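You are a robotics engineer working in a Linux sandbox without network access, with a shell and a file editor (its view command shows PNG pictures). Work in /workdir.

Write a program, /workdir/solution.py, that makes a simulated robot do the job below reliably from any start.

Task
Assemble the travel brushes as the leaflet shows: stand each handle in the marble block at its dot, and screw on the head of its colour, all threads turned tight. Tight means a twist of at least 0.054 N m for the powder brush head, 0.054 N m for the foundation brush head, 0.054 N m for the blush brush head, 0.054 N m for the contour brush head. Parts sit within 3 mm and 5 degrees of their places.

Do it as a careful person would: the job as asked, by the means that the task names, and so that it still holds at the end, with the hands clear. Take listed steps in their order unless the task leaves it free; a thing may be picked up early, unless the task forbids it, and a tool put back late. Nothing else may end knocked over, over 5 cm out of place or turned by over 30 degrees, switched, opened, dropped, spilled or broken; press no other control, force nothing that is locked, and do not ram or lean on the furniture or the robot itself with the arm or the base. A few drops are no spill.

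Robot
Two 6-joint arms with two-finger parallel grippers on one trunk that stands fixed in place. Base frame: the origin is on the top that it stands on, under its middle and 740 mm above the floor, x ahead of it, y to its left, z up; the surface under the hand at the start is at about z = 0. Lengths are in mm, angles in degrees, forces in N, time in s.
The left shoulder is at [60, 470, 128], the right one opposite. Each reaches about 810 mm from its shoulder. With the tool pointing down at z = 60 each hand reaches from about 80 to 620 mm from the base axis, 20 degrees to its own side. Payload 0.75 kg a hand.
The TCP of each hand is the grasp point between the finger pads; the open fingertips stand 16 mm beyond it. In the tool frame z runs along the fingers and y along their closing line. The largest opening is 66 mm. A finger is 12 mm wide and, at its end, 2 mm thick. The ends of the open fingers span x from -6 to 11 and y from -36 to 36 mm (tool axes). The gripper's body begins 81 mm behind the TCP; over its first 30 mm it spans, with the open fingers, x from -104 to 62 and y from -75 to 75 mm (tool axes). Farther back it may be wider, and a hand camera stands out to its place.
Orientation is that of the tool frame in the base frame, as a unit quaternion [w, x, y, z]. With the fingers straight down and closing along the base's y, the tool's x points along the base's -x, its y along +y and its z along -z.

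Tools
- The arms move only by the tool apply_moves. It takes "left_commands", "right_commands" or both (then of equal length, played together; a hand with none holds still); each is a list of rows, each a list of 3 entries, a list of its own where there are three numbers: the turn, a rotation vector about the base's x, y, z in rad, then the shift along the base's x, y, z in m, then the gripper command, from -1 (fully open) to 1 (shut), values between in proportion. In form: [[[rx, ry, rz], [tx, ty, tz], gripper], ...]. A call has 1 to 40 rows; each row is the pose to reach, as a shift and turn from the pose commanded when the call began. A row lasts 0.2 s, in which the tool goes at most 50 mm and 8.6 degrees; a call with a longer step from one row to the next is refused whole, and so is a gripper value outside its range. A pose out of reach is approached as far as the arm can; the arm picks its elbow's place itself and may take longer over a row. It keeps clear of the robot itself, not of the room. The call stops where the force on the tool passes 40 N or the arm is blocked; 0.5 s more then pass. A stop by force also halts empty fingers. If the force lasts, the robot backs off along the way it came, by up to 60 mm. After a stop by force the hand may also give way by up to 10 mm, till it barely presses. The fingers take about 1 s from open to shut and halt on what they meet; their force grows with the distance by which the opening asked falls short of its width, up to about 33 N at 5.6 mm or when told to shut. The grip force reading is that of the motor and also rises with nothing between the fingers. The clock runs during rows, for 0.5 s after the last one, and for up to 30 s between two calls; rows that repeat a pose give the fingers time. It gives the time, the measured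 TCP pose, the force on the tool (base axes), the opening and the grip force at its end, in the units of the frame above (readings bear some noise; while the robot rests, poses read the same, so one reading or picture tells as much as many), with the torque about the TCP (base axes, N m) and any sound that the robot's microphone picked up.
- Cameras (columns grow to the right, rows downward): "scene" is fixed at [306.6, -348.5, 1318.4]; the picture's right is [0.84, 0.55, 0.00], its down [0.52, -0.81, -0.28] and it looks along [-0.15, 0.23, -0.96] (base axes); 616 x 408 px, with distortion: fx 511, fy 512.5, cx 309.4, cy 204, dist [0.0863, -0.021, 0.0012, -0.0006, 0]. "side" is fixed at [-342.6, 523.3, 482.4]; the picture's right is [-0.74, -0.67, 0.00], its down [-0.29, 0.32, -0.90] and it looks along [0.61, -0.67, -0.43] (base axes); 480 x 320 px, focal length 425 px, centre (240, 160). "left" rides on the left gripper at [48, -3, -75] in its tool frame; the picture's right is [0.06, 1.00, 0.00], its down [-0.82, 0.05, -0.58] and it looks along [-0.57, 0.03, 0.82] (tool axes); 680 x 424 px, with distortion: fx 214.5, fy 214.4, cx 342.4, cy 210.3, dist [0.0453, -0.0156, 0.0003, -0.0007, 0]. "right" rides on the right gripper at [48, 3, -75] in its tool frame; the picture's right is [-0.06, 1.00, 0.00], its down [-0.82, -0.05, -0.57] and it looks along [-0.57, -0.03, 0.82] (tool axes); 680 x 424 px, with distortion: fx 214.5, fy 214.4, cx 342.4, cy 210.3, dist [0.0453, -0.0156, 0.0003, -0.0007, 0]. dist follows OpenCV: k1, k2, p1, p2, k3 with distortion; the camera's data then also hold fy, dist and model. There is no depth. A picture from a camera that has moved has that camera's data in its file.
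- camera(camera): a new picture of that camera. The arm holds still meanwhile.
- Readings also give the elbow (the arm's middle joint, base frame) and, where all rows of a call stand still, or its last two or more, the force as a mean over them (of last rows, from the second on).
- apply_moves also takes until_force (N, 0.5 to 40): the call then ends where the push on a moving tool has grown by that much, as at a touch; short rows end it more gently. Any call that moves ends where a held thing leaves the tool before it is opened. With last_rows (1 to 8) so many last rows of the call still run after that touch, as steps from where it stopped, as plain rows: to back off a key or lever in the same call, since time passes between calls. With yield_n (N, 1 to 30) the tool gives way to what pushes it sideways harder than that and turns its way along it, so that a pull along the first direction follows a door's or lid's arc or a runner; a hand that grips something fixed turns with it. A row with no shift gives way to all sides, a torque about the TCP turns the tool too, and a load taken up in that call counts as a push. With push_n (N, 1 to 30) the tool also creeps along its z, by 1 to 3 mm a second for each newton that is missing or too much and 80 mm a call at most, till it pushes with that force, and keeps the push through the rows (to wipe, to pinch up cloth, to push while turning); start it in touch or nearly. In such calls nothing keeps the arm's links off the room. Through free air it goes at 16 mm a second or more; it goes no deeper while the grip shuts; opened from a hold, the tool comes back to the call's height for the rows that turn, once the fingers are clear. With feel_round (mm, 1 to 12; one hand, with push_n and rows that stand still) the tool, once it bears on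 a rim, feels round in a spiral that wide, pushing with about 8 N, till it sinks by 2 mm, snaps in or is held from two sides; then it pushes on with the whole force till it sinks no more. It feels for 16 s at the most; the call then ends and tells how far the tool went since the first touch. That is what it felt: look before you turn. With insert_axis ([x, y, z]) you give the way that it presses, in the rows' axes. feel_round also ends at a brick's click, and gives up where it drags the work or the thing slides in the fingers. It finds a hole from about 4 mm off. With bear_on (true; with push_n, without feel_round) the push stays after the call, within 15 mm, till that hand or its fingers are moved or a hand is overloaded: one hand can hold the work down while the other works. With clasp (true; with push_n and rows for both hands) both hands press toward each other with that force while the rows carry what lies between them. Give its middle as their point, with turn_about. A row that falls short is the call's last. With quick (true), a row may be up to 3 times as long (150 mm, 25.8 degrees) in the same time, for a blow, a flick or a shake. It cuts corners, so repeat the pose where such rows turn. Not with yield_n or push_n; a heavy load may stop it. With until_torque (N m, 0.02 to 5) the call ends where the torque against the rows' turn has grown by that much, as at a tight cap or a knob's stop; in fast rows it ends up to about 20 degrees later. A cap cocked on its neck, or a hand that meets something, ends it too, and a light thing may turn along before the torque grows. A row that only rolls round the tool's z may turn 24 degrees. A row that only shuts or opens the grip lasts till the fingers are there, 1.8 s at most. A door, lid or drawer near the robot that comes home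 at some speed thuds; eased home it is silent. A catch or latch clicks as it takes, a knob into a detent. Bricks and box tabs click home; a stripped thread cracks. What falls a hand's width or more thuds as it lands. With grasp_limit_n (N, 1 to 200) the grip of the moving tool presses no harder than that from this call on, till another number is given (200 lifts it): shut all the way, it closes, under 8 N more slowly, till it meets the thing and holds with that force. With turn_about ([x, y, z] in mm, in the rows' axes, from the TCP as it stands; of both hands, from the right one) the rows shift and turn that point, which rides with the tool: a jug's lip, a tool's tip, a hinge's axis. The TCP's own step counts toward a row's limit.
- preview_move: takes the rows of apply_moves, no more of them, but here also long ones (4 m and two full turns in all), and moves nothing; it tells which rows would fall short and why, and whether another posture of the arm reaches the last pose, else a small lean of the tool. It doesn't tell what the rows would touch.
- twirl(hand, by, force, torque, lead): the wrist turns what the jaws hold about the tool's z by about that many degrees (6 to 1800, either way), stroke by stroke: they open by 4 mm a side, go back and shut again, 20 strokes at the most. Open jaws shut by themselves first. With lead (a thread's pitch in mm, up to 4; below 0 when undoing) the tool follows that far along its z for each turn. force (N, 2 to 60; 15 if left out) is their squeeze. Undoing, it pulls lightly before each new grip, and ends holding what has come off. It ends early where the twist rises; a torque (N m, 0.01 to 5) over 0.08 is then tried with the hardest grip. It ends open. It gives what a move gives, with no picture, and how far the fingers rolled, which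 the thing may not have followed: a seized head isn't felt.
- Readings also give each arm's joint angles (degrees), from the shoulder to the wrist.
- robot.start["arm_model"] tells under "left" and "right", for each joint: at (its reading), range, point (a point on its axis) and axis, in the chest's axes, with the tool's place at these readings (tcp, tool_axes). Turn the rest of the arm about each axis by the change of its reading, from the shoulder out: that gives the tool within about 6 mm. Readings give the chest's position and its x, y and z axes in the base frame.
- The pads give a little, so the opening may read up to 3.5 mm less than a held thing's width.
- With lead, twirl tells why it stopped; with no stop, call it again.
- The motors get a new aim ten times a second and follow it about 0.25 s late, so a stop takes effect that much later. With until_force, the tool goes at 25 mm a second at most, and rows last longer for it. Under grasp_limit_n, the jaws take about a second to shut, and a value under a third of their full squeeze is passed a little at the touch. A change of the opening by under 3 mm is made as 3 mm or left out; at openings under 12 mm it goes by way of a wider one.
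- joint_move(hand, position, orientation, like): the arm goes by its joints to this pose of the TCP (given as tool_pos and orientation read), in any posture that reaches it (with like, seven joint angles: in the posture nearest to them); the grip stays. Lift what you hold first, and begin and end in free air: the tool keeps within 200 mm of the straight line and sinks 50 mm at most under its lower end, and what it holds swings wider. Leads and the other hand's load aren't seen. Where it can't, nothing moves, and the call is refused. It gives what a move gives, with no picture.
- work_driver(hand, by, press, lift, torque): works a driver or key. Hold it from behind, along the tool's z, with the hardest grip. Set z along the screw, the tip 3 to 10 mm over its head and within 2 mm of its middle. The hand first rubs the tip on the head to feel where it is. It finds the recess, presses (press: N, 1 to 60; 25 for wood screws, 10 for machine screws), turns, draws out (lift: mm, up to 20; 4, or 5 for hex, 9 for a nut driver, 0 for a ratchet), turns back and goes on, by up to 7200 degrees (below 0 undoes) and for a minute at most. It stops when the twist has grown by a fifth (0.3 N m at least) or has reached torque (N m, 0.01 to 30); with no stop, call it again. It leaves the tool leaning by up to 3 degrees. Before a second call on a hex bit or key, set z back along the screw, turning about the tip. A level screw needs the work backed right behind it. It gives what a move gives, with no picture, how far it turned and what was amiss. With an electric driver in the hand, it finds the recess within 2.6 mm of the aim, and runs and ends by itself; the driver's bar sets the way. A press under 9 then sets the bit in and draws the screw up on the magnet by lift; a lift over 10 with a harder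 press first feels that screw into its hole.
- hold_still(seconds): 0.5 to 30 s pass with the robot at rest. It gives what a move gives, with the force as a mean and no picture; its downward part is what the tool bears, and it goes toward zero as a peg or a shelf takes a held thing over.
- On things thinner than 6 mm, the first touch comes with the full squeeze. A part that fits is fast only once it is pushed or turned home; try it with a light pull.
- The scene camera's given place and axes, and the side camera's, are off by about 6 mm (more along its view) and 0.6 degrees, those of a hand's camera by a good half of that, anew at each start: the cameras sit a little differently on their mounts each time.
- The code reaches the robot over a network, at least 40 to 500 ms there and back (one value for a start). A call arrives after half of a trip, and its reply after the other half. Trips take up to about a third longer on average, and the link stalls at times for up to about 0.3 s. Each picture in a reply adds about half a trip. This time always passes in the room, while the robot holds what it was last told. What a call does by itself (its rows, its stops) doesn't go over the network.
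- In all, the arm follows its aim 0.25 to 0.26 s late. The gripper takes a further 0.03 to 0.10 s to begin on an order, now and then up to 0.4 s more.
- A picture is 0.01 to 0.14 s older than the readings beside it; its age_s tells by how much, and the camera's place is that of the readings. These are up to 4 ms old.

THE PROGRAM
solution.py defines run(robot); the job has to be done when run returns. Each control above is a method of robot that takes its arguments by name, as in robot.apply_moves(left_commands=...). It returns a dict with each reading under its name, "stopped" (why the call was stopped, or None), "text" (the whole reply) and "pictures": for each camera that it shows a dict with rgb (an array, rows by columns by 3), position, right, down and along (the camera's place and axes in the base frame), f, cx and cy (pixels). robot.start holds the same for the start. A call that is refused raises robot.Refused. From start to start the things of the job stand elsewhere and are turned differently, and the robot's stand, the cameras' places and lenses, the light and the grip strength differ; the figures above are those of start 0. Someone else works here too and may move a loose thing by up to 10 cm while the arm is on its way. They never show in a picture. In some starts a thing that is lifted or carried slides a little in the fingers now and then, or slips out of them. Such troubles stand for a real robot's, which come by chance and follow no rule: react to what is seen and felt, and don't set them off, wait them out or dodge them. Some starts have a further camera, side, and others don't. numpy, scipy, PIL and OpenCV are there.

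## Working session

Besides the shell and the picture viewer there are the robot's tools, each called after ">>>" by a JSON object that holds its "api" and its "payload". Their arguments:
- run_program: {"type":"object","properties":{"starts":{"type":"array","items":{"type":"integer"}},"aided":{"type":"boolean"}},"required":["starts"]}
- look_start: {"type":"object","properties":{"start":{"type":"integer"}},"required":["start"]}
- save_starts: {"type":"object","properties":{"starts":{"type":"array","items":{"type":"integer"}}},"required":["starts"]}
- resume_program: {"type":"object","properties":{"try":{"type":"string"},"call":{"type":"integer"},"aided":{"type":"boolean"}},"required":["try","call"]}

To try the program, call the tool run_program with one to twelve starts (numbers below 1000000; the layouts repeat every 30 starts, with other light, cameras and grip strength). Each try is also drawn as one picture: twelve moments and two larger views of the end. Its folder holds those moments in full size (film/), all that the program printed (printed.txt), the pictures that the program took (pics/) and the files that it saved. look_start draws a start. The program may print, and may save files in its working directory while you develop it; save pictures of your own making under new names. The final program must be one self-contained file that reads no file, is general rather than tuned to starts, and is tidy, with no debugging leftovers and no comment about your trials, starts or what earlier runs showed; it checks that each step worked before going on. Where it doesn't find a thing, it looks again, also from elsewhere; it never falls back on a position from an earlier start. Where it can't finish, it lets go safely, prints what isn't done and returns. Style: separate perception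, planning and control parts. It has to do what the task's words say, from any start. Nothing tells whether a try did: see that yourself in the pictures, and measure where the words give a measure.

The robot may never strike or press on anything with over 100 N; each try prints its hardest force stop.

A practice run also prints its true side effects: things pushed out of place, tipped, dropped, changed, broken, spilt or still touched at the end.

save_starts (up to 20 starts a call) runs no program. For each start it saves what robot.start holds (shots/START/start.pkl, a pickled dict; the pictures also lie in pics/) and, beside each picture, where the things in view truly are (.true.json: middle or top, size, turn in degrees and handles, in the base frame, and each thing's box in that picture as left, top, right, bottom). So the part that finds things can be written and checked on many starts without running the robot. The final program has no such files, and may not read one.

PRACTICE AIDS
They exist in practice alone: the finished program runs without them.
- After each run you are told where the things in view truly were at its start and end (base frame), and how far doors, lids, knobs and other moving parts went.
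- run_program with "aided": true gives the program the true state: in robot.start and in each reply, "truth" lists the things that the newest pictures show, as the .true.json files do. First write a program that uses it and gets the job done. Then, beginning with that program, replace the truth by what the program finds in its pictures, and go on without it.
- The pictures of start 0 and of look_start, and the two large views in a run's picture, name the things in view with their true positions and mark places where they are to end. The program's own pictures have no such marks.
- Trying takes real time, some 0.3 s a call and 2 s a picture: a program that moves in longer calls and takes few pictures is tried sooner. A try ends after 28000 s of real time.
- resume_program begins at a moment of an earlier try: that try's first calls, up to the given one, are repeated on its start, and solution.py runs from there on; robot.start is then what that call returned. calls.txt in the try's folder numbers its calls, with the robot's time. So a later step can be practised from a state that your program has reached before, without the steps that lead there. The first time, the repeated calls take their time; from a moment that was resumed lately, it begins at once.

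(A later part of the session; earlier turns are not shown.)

View /workdir/view/m.png

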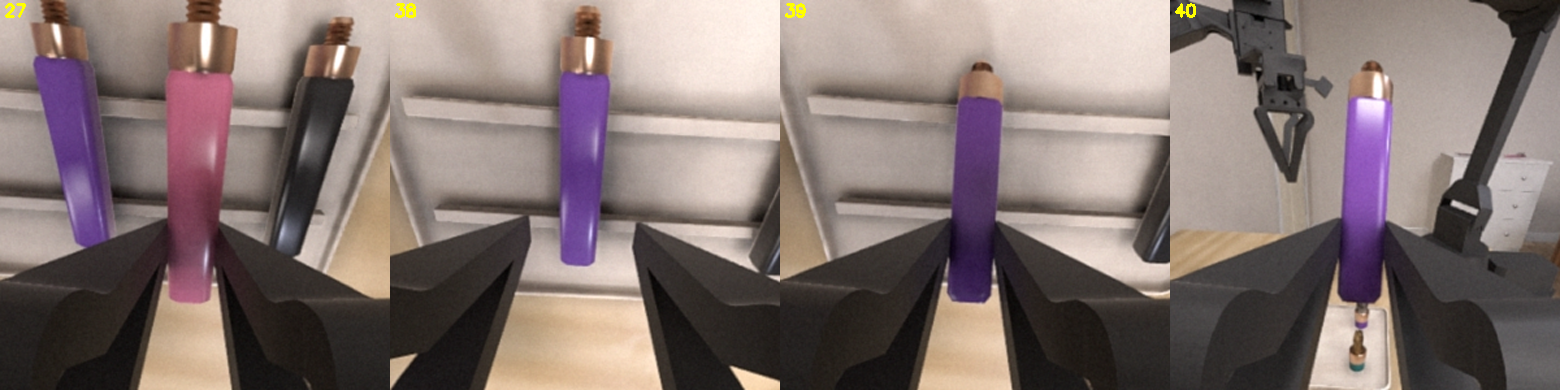

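```bash
cd /workdir; ls; wc -l src/*.py dev/*.py
```

```text
dev
pics
runs
shots
solution.py
src
start0
view
   103 src/a_geometry.py
    37 src/a_zdev.py
   118 src/c_parts.py
   193 src/d_views.py
    99 src/e_block.py
   161 src/f_parts.py
    31 src/g_table.py
    96 src/h_calibration.py
    59 src/h_tracking.py
    65 src/i_kinematics.py
   196 src/j_planning.py
    34 src/k_grips.py
   183 src/m_arm.py
   227 src/n_job.py
    16 dev/an1.py
     5 dev/an5.py
    35 dev/arm1.py
    92 dev/blk0.py
    14 dev/blk1.py
    22 dev/blk2.py
    23 dev/build.py
     4 dev/ed.py
    29 dev/exp1.py
    53 dev/exp2.py
     9 dev/exp3.py
    37 dev/exp4.py
    14 dev/exp5.py
    23 dev/fake.py
    24 dev/fing.py
    50 dev/fing2.py
    14 dev/fric.py
    10 dev/geo.py
    29 dev/kin.py
    27 dev/lib0.py
    14 dev/mont.py
    56 dev/shape.py
    20 dev/t_block.py
    21 dev/t_fake.py
    22 dev/t_search.py
    65 dev/tools.py
    11 dev/vm.py
    13 dev/walls.py
  2354 total
```

```bash
cd /workdir; cat src/a_geometry.py src/a_zdev.py src/c_parts.py src/d_views.py
```

```text
"""Assemble the travel brushes: stand each handle in its socket, then screw its head on.

Lengths are in mm. Angles are in radians unless a name says degrees. Poses are 4 x 4 matrices.
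"""
from functools import cached_property

import cv2
import numpy as np
from scipy.optimize import least_squares, lsq_linear
from scipy.spatial.distance import cdist
from scipy.spatial.transform import Rotation


class Trouble(Exception):
    """A step did not work out."""


class Stopped(Trouble):
    """The robot ended a move early."""


# ======================================================================================
# Geometry
# ======================================================================================

X, Y, Z = np.eye(3)
DOWN = np.diag([-1.0, 1.0, -1.0])
rad = np.radians


def unit(v):
    v = np.asarray(v, float)
    return v / np.maximum(np.linalg.norm(v, axis=-1, keepdims=True), 1e-9)


def wrap(angle, period=2 * np.pi):
    return (angle + period / 2) % period - period / 2


def rot(vector):
    return cv2.Rodrigues(np.array(vector, float))[0]


def rotvec(matrix):
    return Rotation.from_matrix(matrix[:3, :3]).as_rotvec()


def nearest_rotation(matrix):
    u, _, vt = np.linalg.svd(matrix)
    return u @ vt


def pose(rotation=None, position=(0, 0, 0)):
    T = np.eye(4)
    if rotation is not None:
        T[:3, :3] = rotation
    T[:3, 3] = position
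    return T


def flat_pose(x, y, z, yaw):
    return pose(rot(Z * yaw), (x, y, z))


def inverse(T):
    return pose(T[:3, :3].T, -T[:3, :3].T @ T[:3, 3])


def apply(T, points):
    return np.asarray(points, float) @ T[:3, :3].T + T[:3, 3]


def shifted(T, shift):
    return pose(T[:3, :3], T[:3, 3] + shift)


def twist(six):
    """The pose with this shift (first three) and rotation vector (last three)."""
    return pose(rot(six[3:]), six[:3])


def untwist(T):
    return np.r_[T[:3, 3], rotvec(T)]


def heading(vector):
    return np.arctan2(vector[1], vector[0])


def turn_onto(a, b):
    """The least rotation that takes direction a to direction b."""
    axis = np.cross(a, b)
    return rot(unit(axis) * np.arctan2(np.linalg.norm(axis), np.dot(a, b)))


def downward(yaw, pitch=0.0):
    """A tool that points down, then leans its fingers toward the side that has no camera."""
    return rot(Z * yaw) @ rot(-Y * pitch) @ DOWN


def ring(radius, count, z=0.0):
    a = np.arange(count) * 2 * np.pi / count
    return np.c_[radius * np.cos(a), radius * np.sin(a), np.full(count, z)]
import pickle, atexit  #DEV
_DEV = {"t": 0.0, "n": 0, "views": []}  #DEV
np.set_printoptions(precision=2, suppress=True, linewidth=220)  #DEV
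def clock(reply):  #DEV
    _DEV["t"] = max(_DEV["t"], reply["time"])  #DEV
def note(*args, level=1):  #DEV
    with open("log.txt", "a") as f: print(f"{_DEV['t']:.0f}" + " " * level, *[round(float(a), 2) if isinstance(a, (float, np.floating)) else a for a in args], file=f)  #DEV
def keep(arm, view):  #DEV
    _DEV["n"] += 1; view.number = _DEV["n"]  #DEV
    rgb = np.round(255 * view.light ** (1 / 2.2)).astype(np.uint8)  #DEV
    pickle.dump(dict(png=cv2.imencode(".png", rgb)[1], hand=arm.hand, parts=[(type(p).__name__, p.colour, p.pose, p.doubt, p.in_place) for p in arm.planner.table.parts], block=arm.planner.table.block, held=str(arm.held), other=(arm.planner.other.tool, arm.planner.other.opening), camera=view.camera, tool=view.tool, opening=arm.opening, joints=view.joints, t=_DEV["t"], focal=view.focal, centre=view.centre, lens=view.lens, white=view.white), open(f"v{view.number:03d}.pkl", "wb"))  #DEV
    note("view", view.number, arm.hand, view.tool[:3, 3], arm.opening, level=2)  #DEV
class Counting:  #DEV
    def __init__(self, robot, calls=0): self.robot, self.calls, self.start, self.Refused = robot, calls, robot.start, robot.Refused  #DEV
    def __getattr__(self, name):  #DEV
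        self.calls += 1; return getattr(self.robot, name)  #DEV
def checkpoint(job, name):  #DEV
    class P(pickle.Pickler):  #DEV
        def persistent_id(self, o): return "robot" if o is job.robot else o.__name__ if isinstance(o, type) and globals().get(o.__name__) is o else None  #DEV
    for arm in job.arms: arm.reply = {k: v for k, v in arm.reply.items() if k != "pictures"}  #DEV
    with open(f"ck_{name}.pkl", "wb") as f: P(f).dump((job, dict(_DEV), job.robot.calls))  #DEV
    note("CHECKPOINT", name, "call", job.robot.calls)  #DEV
def restore(robot, data):  #DEV
    import io, base64, zlib  #DEV
    counting = Counting(robot)  #DEV
    class U(pickle.Unpickler):  #DEV
        def persistent_load(self, name): return counting if name == "robot" else globals()[name]  #DEV
    job, dev, counting.calls = U(io.BytesIO(zlib.decompress(base64.b64decode(data)))).load(); _DEV.update(dev)  #DEV
    return job  #DEV
def truths(reply):  #DEV
    tr = reply.get("truth", []); return {t["name"]: t for t in (tr if isinstance(tr, list) else tr["things"])}  #DEV
def true_name(part): return part.colour + " brush handle" if isinstance(part, Handle) else dict(pink="powder", teal="foundation", black="blush", purple="contour")[part.colour] + " brush head"  #DEV
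def tell(reply, *parts):  #DEV
    for part in parts:  #DEV
        t = truths(reply).get(true_name(part)); t and note("TRUE", part, t["centre"], t["yaw"], t["tilt"], t.get("foot_top_z"))  #DEV
def record(arm, kind, before, path):  #DEV
    with open("moves.pkl", "ab") as f: pickle.dump(dict(hand=arm.hand, kind=kind, t=_DEV["t"], before=before, path=path[-3:], count=len(path), aim=arm.aim, reached=arm.joints, load=arm.kinematics.leverage(arm.joints)), f)  #DEV
# ======================================================================================
# The things of the job, and the hand
# ======================================================================================

COLOURS = ("pink", "teal", "black", "purple")           # in the order of the block's dots
LEAFLET_ORDER = ("teal", "pink", "purple", "black")
ABSORBS = {"pink": Y, "teal": X, "black": np.ones(3) / 3, "purple": Y}
GREY = np.ones(3) / 3

# The block's frame lies in the middle of its top face, x along the sockets.
BLOCK_HALF = (118.0, 30.0)
BLOCK_TOP = 36.0
SOCKET_HALF = 8.75
SOCKETS = {colour: X * (k - 1.5) * 62.0 for k, colour in enumerate(COLOURS)}
SOCKET_DEPTH = 27.7
DOT_OFFSET = -19.0 * Y
DOT_RADIUS = 6.5

# The leaflet's frame lies in the middle of its lower edge, x toward its back.
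LEAFLET_HALF = 210.0
LEAFLET_RISE = np.array([153.0, 0.0, 265.0])

# A part's frame lies in the middle of its foot, z along its axis.
HANDLE_HALF = 8.0
HANDLE_BODY = 70.0
COLLAR_TOP = 78.0
HANDLE_LENGTH = 85.0
HEAD_RADIUS = 10.5
BAND_TOP = 12.0
FERRULE_TOP = 27.0
HEAD_LENGTH = {"pink": 57.0, "teal": 52.0, "black": 50.0, "purple": 45.0}

# A finger's outline in the tool frame, with y counted from its pad.
FINGER_OUTLINE = np.array([[14.9, 17.1, -18.0], [8.6, 0.1, 16.7], [-1.5, -0.2, 15.8], [-19.3, 4.8, -32.0]])
FINGER_HULLS = (
    np.array([[8.6, 0, 16.7], [-1.5, 0, 15.8], [20, 31, -46], [17, 5, -42], [-30, 7, -60], [-30, 31, -60]]),
    np.array([[17, 5, -41], [23, 9, -43], [23, 70, -43], [28, 9, -56], [-30, 7, -60], [-30, 70, -60],
              [-20, 7, -85], [-20, 70, -85]]))
FULL_OPENING = 66.0
FINGERTIP = 16.0


def box_corners(low, high):
    return np.array([[x, y, z] for x in (low[0], high[0]) for y in (low[1], high[1]) for z in (low[2], high[2])],
                    float)


def finger_points(points, opening, side):
    return (points + Y * opening / 2) * [1, side, 1]


def rounded_square(half, radius, z):
    corners = ring(radius, 16, z) @ rot(Z * np.pi / 16)
    return corners + np.sign(corners) * [half - radius, half - radius, 0]


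def cylinder(radius, bottom, top):
    return np.vstack([ring(radius, 32, bottom), ring(radius, 32, top)])


BODY = np.vstack([rounded_square(5.3, 1.0, 0.0), rounded_square(7.85, 2.8, 3.4),
                  rounded_square(7.85, 2.8, 67.9), rounded_square(6.7, 1.5, HANDLE_BODY)])
COLLAR = cylinder(7.75, HANDLE_BODY, COLLAR_TOP)
STUD = np.vstack([cylinder(3.65, COLLAR_TOP, HANDLE_LENGTH - 1.4), ring(2.3, 32, HANDLE_LENGTH)])
BAND = cylinder(HEAD_RADIUS, 0.0, BAND_TOP)
FERRULE = cylinder(HEAD_RADIUS + 0.2, BAND_TOP, FERRULE_TOP)
BRISTLES = {colour: np.vstack([ring(9.5, 16, FERRULE_TOP), ring(13.0, 16, length - 12), ring(8.0, 16, length)])
            for colour, length in HEAD_LENGTH.items()}


class Part:
    """A handle or a head, and what is known of it."""

    def __init__(self, colour):
        self.colour = colour
        self.pose = None
        self.doubt = None
        self.in_place = False

    def __str__(self):
        return f"the {self.colour} {type(self).__name__.lower()}"

    @property
    def standing(self):
        return self.pose[2, 2] > 0.7

    @property
    def middle(self):
        return apply(self.pose, Z * self.length / 2)


class Handle(Part):
    radius = HANDLE_HALF
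    length = HANDLE_LENGTH
    paint, metal = (0.0, HANDLE_BODY), (HANDLE_BODY, COLLAR_TOP)
    lying_heights, standing_heights = (19.0, 10.0), (2.0, BLOCK_TOP - SOCKET_DEPTH)
    top_grip, side_grip = 63.0, 24.0
    square = True

    @property
    def bodies(self):
        return [BODY, COLLAR, STUD]


class Head(Part):
    radius = HEAD_RADIUS
    paint, metal = (0.0, BAND_TOP), (BAND_TOP, FERRULE_TOP)
    lying_heights, standing_heights = (13.0,), (3.0,)
    top_grip, side_grip = 24.0, 7.0
    square = False

    @property
    def length(self):
        return HEAD_LENGTH[self.colour]

    @property
    def bodies(self):
        return [BAND, FERRULE, BRISTLES[self.colour]]
# ======================================================================================
# Perception: pictures, and fitting a shape's edges to them
# ======================================================================================

LINEAR_LIGHT = ((np.arange(256) / 255.0) ** 2.2).astype(np.float32)


def given_camera_pose(picture):
    axes = np.array([picture["right"], picture["down"], picture["along"]], float).T
    return pose(nearest_rotation(axes), picture["position"])


def sample(image, pixels):
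    flat = np.asarray(pixels, np.float32).reshape(-1, 2)
    grid = np.pad(flat, ((0, 512 - len(flat) % 512), (0, 0))).reshape(-1, 512, 2)
    values = cv2.remap(image, grid, None, cv2.INTER_LINEAR, borderMode=cv2.BORDER_REPLICATE)
    return values.reshape((-1,) + image.shape[2:])[:len(flat)].reshape(pixels.shape[:-1] + image.shape[2:])


def ramp(value, zero, one):
    return np.clip((value - zero) / (one - zero), 0, 1)


class View:
    """One picture with its lens, its camera's pose, and a mask of what is hidden in it."""

    def __init__(self, picture):
        self.light = LINEAR_LIGHT[np.asarray(picture["rgb"], np.uint8)]
        self.focal = np.array([picture["f"], picture.get("fy", picture["f"])], float)
        self.centre = np.array([picture["cx"], picture["cy"]], float)
        self.lens = np.array(picture.get("dist", np.zeros(5)), float)
        self.camera = given_camera_pose(picture)
        self.hidden = np.zeros(self.light.shape[:2], np.uint8)
        self.white = np.ones(3)
        self.joints = None
        self.tool = None

    @cached_property
    def likeness(self):
        """Maps from 0 to 1 of how much each pixel looks like each paint, like copper, and like bristles."""
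        level = np.log(cv2.GaussianBlur(self.light, (0, 0), 0.6) / np.float32(self.white) + 0.004) / 2.2
        red, blue = level[..., 0] - level[..., 1], level[..., 2] - level[..., 1]
        bright = level.max(-1)
        shade = bright - cv2.blur(cv2.dilate(cv2.medianBlur(bright, 5), np.ones((61, 61))), (41, 41))
        return {"pink": ramp(red, 0.15, 0.3) * ramp(blue, -0.08, 0.04) * ramp(blue - red, -0.05, -0.2),
                "purple": ramp(red, 0.05, 0.2) * ramp(blue, 0.15, 0.3) * ramp(blue - red, -0.1, 0.02),
                "teal": ramp(red, -0.08, -0.22) * ramp(blue - red, 0.0, 0.12),
                "black": ramp(shade, -0.6, -0.95) * ramp(np.hypot(red, blue), 0.35, 0.2),
                "copper": ramp(red, 0.1, 0.22) * ramp(blue, -0.03, -0.12) * ramp(shade, -1.3, -0.9),
                "dark": ramp(shade, -0.35, -0.7)}

    def project(self, points):
        local = apply(inverse(self.camera), points)
        depth = np.maximum(local[..., 2], 1.0)
        x, y = local[..., 0] / depth, local[..., 1] / depth
        r2 = np.minimum(x * x + y * y, 4.0)
        k1, k2, p1, p2, k3 = self.lens
        gain = 1 + r2 * (k1 + r2 * (k2 + r2 * k3))
        u = x * gain + 2 * p1 * x * y + p2 * (r2 + 2 * x * x)
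        v = y * gain + 2 * p2 * x * y + p1 * (r2 + 2 * y * y)
        return np.clip(np.stack([u, v], -1) * self.focal + self.centre, -5000, 5000)

    def on_level(self, pixels, z):
        """Where the rays through these pixels meet the level z."""
        matrix = np.array([[self.focal[0], 0, self.centre[0]], [0, self.focal[1], self.centre[1]], [0, 0, 1]])
        flat = cv2.undistortPoints(np.asarray(pixels, float).reshape(-1, 1, 2), matrix, self.lens)[:, 0]
        rays = np.c_[flat, np.ones(len(flat))] @ self.camera[:3, :3].T
        return self.camera[:3, 3] + rays * ((z - self.camera[2, 3]) / np.minimum(rays[:, 2], -1e-3))[:, None]

    def outline_mask(self, hulls, margin=3):
        """The pixels that these convex bodies cover."""
        mask = np.zeros_like(self.hidden)
        for points in hulls:
            points = points[apply(inverse(self.camera), points)[:, 2] > 3]
            if len(points) >= 3:
                cv2.fillConvexPoly(mask, cv2.convexHull(np.round(self.project(points)).astype(np.int32)), 1)
        return cv2.dilate(mask, np.ones((2 * margin + 1, 2 * margin + 1), np.uint8))

    def shows(self, pixels, hidden=None):
        hidden = self.hidden if hidden is None else hidden | self.hidden
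        height, width = hidden.shape
        u, v = np.moveaxis(np.round(pixels).astype(int), -1, 0)
        inside = (u > 2) & (u < width - 3) & (v > 2) & (v < height - 3)
        return inside & (hidden[np.clip(v, 0, height - 1), np.clip(u, 0, width - 1)] == 0)

    def plan_view(self, xs, ys, z):
        """The picture laid out on a level grid, and where it is valid."""
        points = np.stack([*np.meshgrid(xs, ys), np.full((len(ys), len(xs)), float(z))], -1)
        pixels = self.project(points)
        valid = self.shows(pixels) & (apply(inverse(self.camera), points)[..., 2] > 10)
        return sample(cv2.GaussianBlur(self.light, (0, 0), 0.6), pixels), valid


class Edges:
    """Points on a shape's edges. Along `outward` the light in `channel` rises; with no channel, it changes."""

    def __init__(self):
        self.points, self.along, self.outward, self.channel = (np.zeros((0, 3)) for _ in range(4))

    def add(self, points, along, outward, channel):
        points = np.atleast_2d(points)
        for name, value in (("points", points), ("along", along), ("outward", outward), ("channel", channel)):
            setattr(self, name, np.vstack([getattr(self, name), np.broadcast_to(value, points.shape)]))

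    def line(self, a, b, count, outward, channel, inset=0.12):
        t = np.linspace(inset, 1 - inset, count)[:, None]
        self.add(a * (1 - t) + b * t, unit(b - a), outward, channel)


def locate_edges(view, T, edges, reach, hidden=None):
    """Search across each expected edge. Gives the pixels, the normals, and which are in sight and found."""
    pixels = view.project(apply(T, edges.points))
    along = unit(view.project(apply(T, edges.points + 0.2 * edges.along)) - pixels)
    normals = np.c_[-along[:, 1], along[:, 0]]
    outward = view.project(apply(T, edges.points + 0.2 * edges.outward)) - pixels
    normals *= np.where((outward * normals).sum(1) < 0, -1, 1)[:, None]
    steps = np.arange(-reach - 2.5, reach + 2.6, 0.5)
    across = pixels[:, None] + normals[:, None] * steps[None, :, None]
    profile = sum(sample(view.light, across + along[:, None] * k) for k in (-1, 0, 1)) / 3
    profile = cv2.GaussianBlur(profile, (0, 1), 1.2, sigmaY=1e-3)
    gradient = np.gradient(profile, axis=1) * 2
    signed = edges.channel.any(1)[:, None]
    slope = np.where(signed, np.einsum("nsc,nc->ns", gradient, edges.channel), np.abs(gradient).mean(-1))
    contrast = slope / (np.einsum("nsc,nc->ns", profile, np.where(signed, np.abs(edges.channel), GREY)) + 0.02)
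    peak = np.zeros(slope.shape, bool)
    peak[:, 4:-4] = (slope[:, 4:-4] >= slope[:, 3:-5]) & (slope[:, 4:-4] >= slope[:, 5:-3])
    merit = np.where(peak, np.minimum(contrast, 0.5) * np.exp(-0.5 * (steps / reach) ** 2), -1)
    rows, best = np.arange(len(pixels)), np.clip(merit.argmax(1), 1, len(steps) - 2)
    a, b, c = (slope[rows, best + k] for k in (-1, 0, 1))
    offset = steps[best] + 0.5 * np.clip(0.5 * (a - c) / np.minimum(a - 2 * b + c, -1e-9), -1, 1)
    found_at = pixels + normals * offset[:, None]
    in_sight = view.shows(pixels, hidden) & (apply(inverse(view.camera) @ T, edges.points)[:, 2] > 10)
    found = in_sight & peak[rows, best] & (contrast[rows, best] > 0.035) & view.shows(found_at, hidden)
    return found_at, normals, in_sight, found


class Fit:
    """A shape's fitted pose. The covariance is that of a twist in the shape's own frame."""

    def __init__(self, T, covariance, in_sight, matched):
        self.pose, self.covariance = T, covariance
        self.in_sight, self.matched = in_sight, matched
        self.share = matched / max(in_sight, 1)


def spread(shift, degrees):
    """A covariance from standard deviations in mm and degrees."""
    return np.diag(np.r_[np.broadcast_to(shift, 3), rad(np.broadcast_to(degrees, 3))] ** 2)


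def fit_edges(view, edges_for, T, covariance, reaches, hidden=None, prior=None):
    """Move a shape from pose T until its edges lie on those of the picture.

    `edges_for` gives the shape's edges for an eye in the shape's frame. The covariance tells how far
    the shape may be from the prior pose, which is T unless given.
    """
    prior = T if prior is None else prior
    information = np.linalg.inv(covariance)
    nudges = [twist(step) for step in np.diag([0.1, 0.1, 0.1, 0.001, 0.001, 0.001])]
    for reach in reaches:
        edges = edges_for(apply(inverse(T), view.camera[:3, 3]))
        target, normals, in_sight, found = locate_edges(view, T, edges, reach, hidden)

        def misses(candidate):
            return ((view.project(apply(candidate, edges.points)) - target) * normals).sum(1)

        for scale in (reach / 2, reach / 4, max(reach / 6, 0.3)):
            miss = misses(T)
            J = np.array([misses(T @ nudge) - miss for nudge in nudges]).T / [0.1, 0.1, 0.1, 0.001, 0.001, 0.001]
            weights = found / (1 + (miss / scale) ** 2) / max(scale, 0.6) ** 2
            normal_matrix = J.T @ (J * weights[:, None]) + information
            pull = J.T @ (weights * miss) + information @ untwist(inverse(prior) @ T)
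            T = T @ twist(-np.linalg.solve(normal_matrix, pull))
    matched = found & (np.abs(misses(T)) < 0.7)
    return Fit(T, np.linalg.inv(normal_matrix), int(in_sight.sum()), int(matched.sum()))


def finger_hulls(tool, opening):
    return [apply(tool, finger_points(hull, opening, side)) for hull in FINGER_HULLS for side in (-1, 1)]


def fit_fingers(view, tool, opening):
    """The tool's pose as its camera sees it, from the outline of the fingers."""
    edges = Edges()
    for side in (-1, 1):
        a, b, c, d = finger_points(FINGER_OUTLINE, opening, side)
        edges.line(a, b, 16, X, GREY, 0.07)
        edges.line(b, c, 6, -side * Y, GREY, 0.25)
        edges.line(c, d, 16, -side * Y, GREY, 0.07)
    doubt = spread(3.0, 0.4)
    fits = [fit_edges(view, lambda eye: edges, tool, doubt, reaches)
            for reaches in ((24, 12, 6, 3, 2), (10, 5, 3, 2))]
    return max(fits, key=lambda fit: fit.matched)
```

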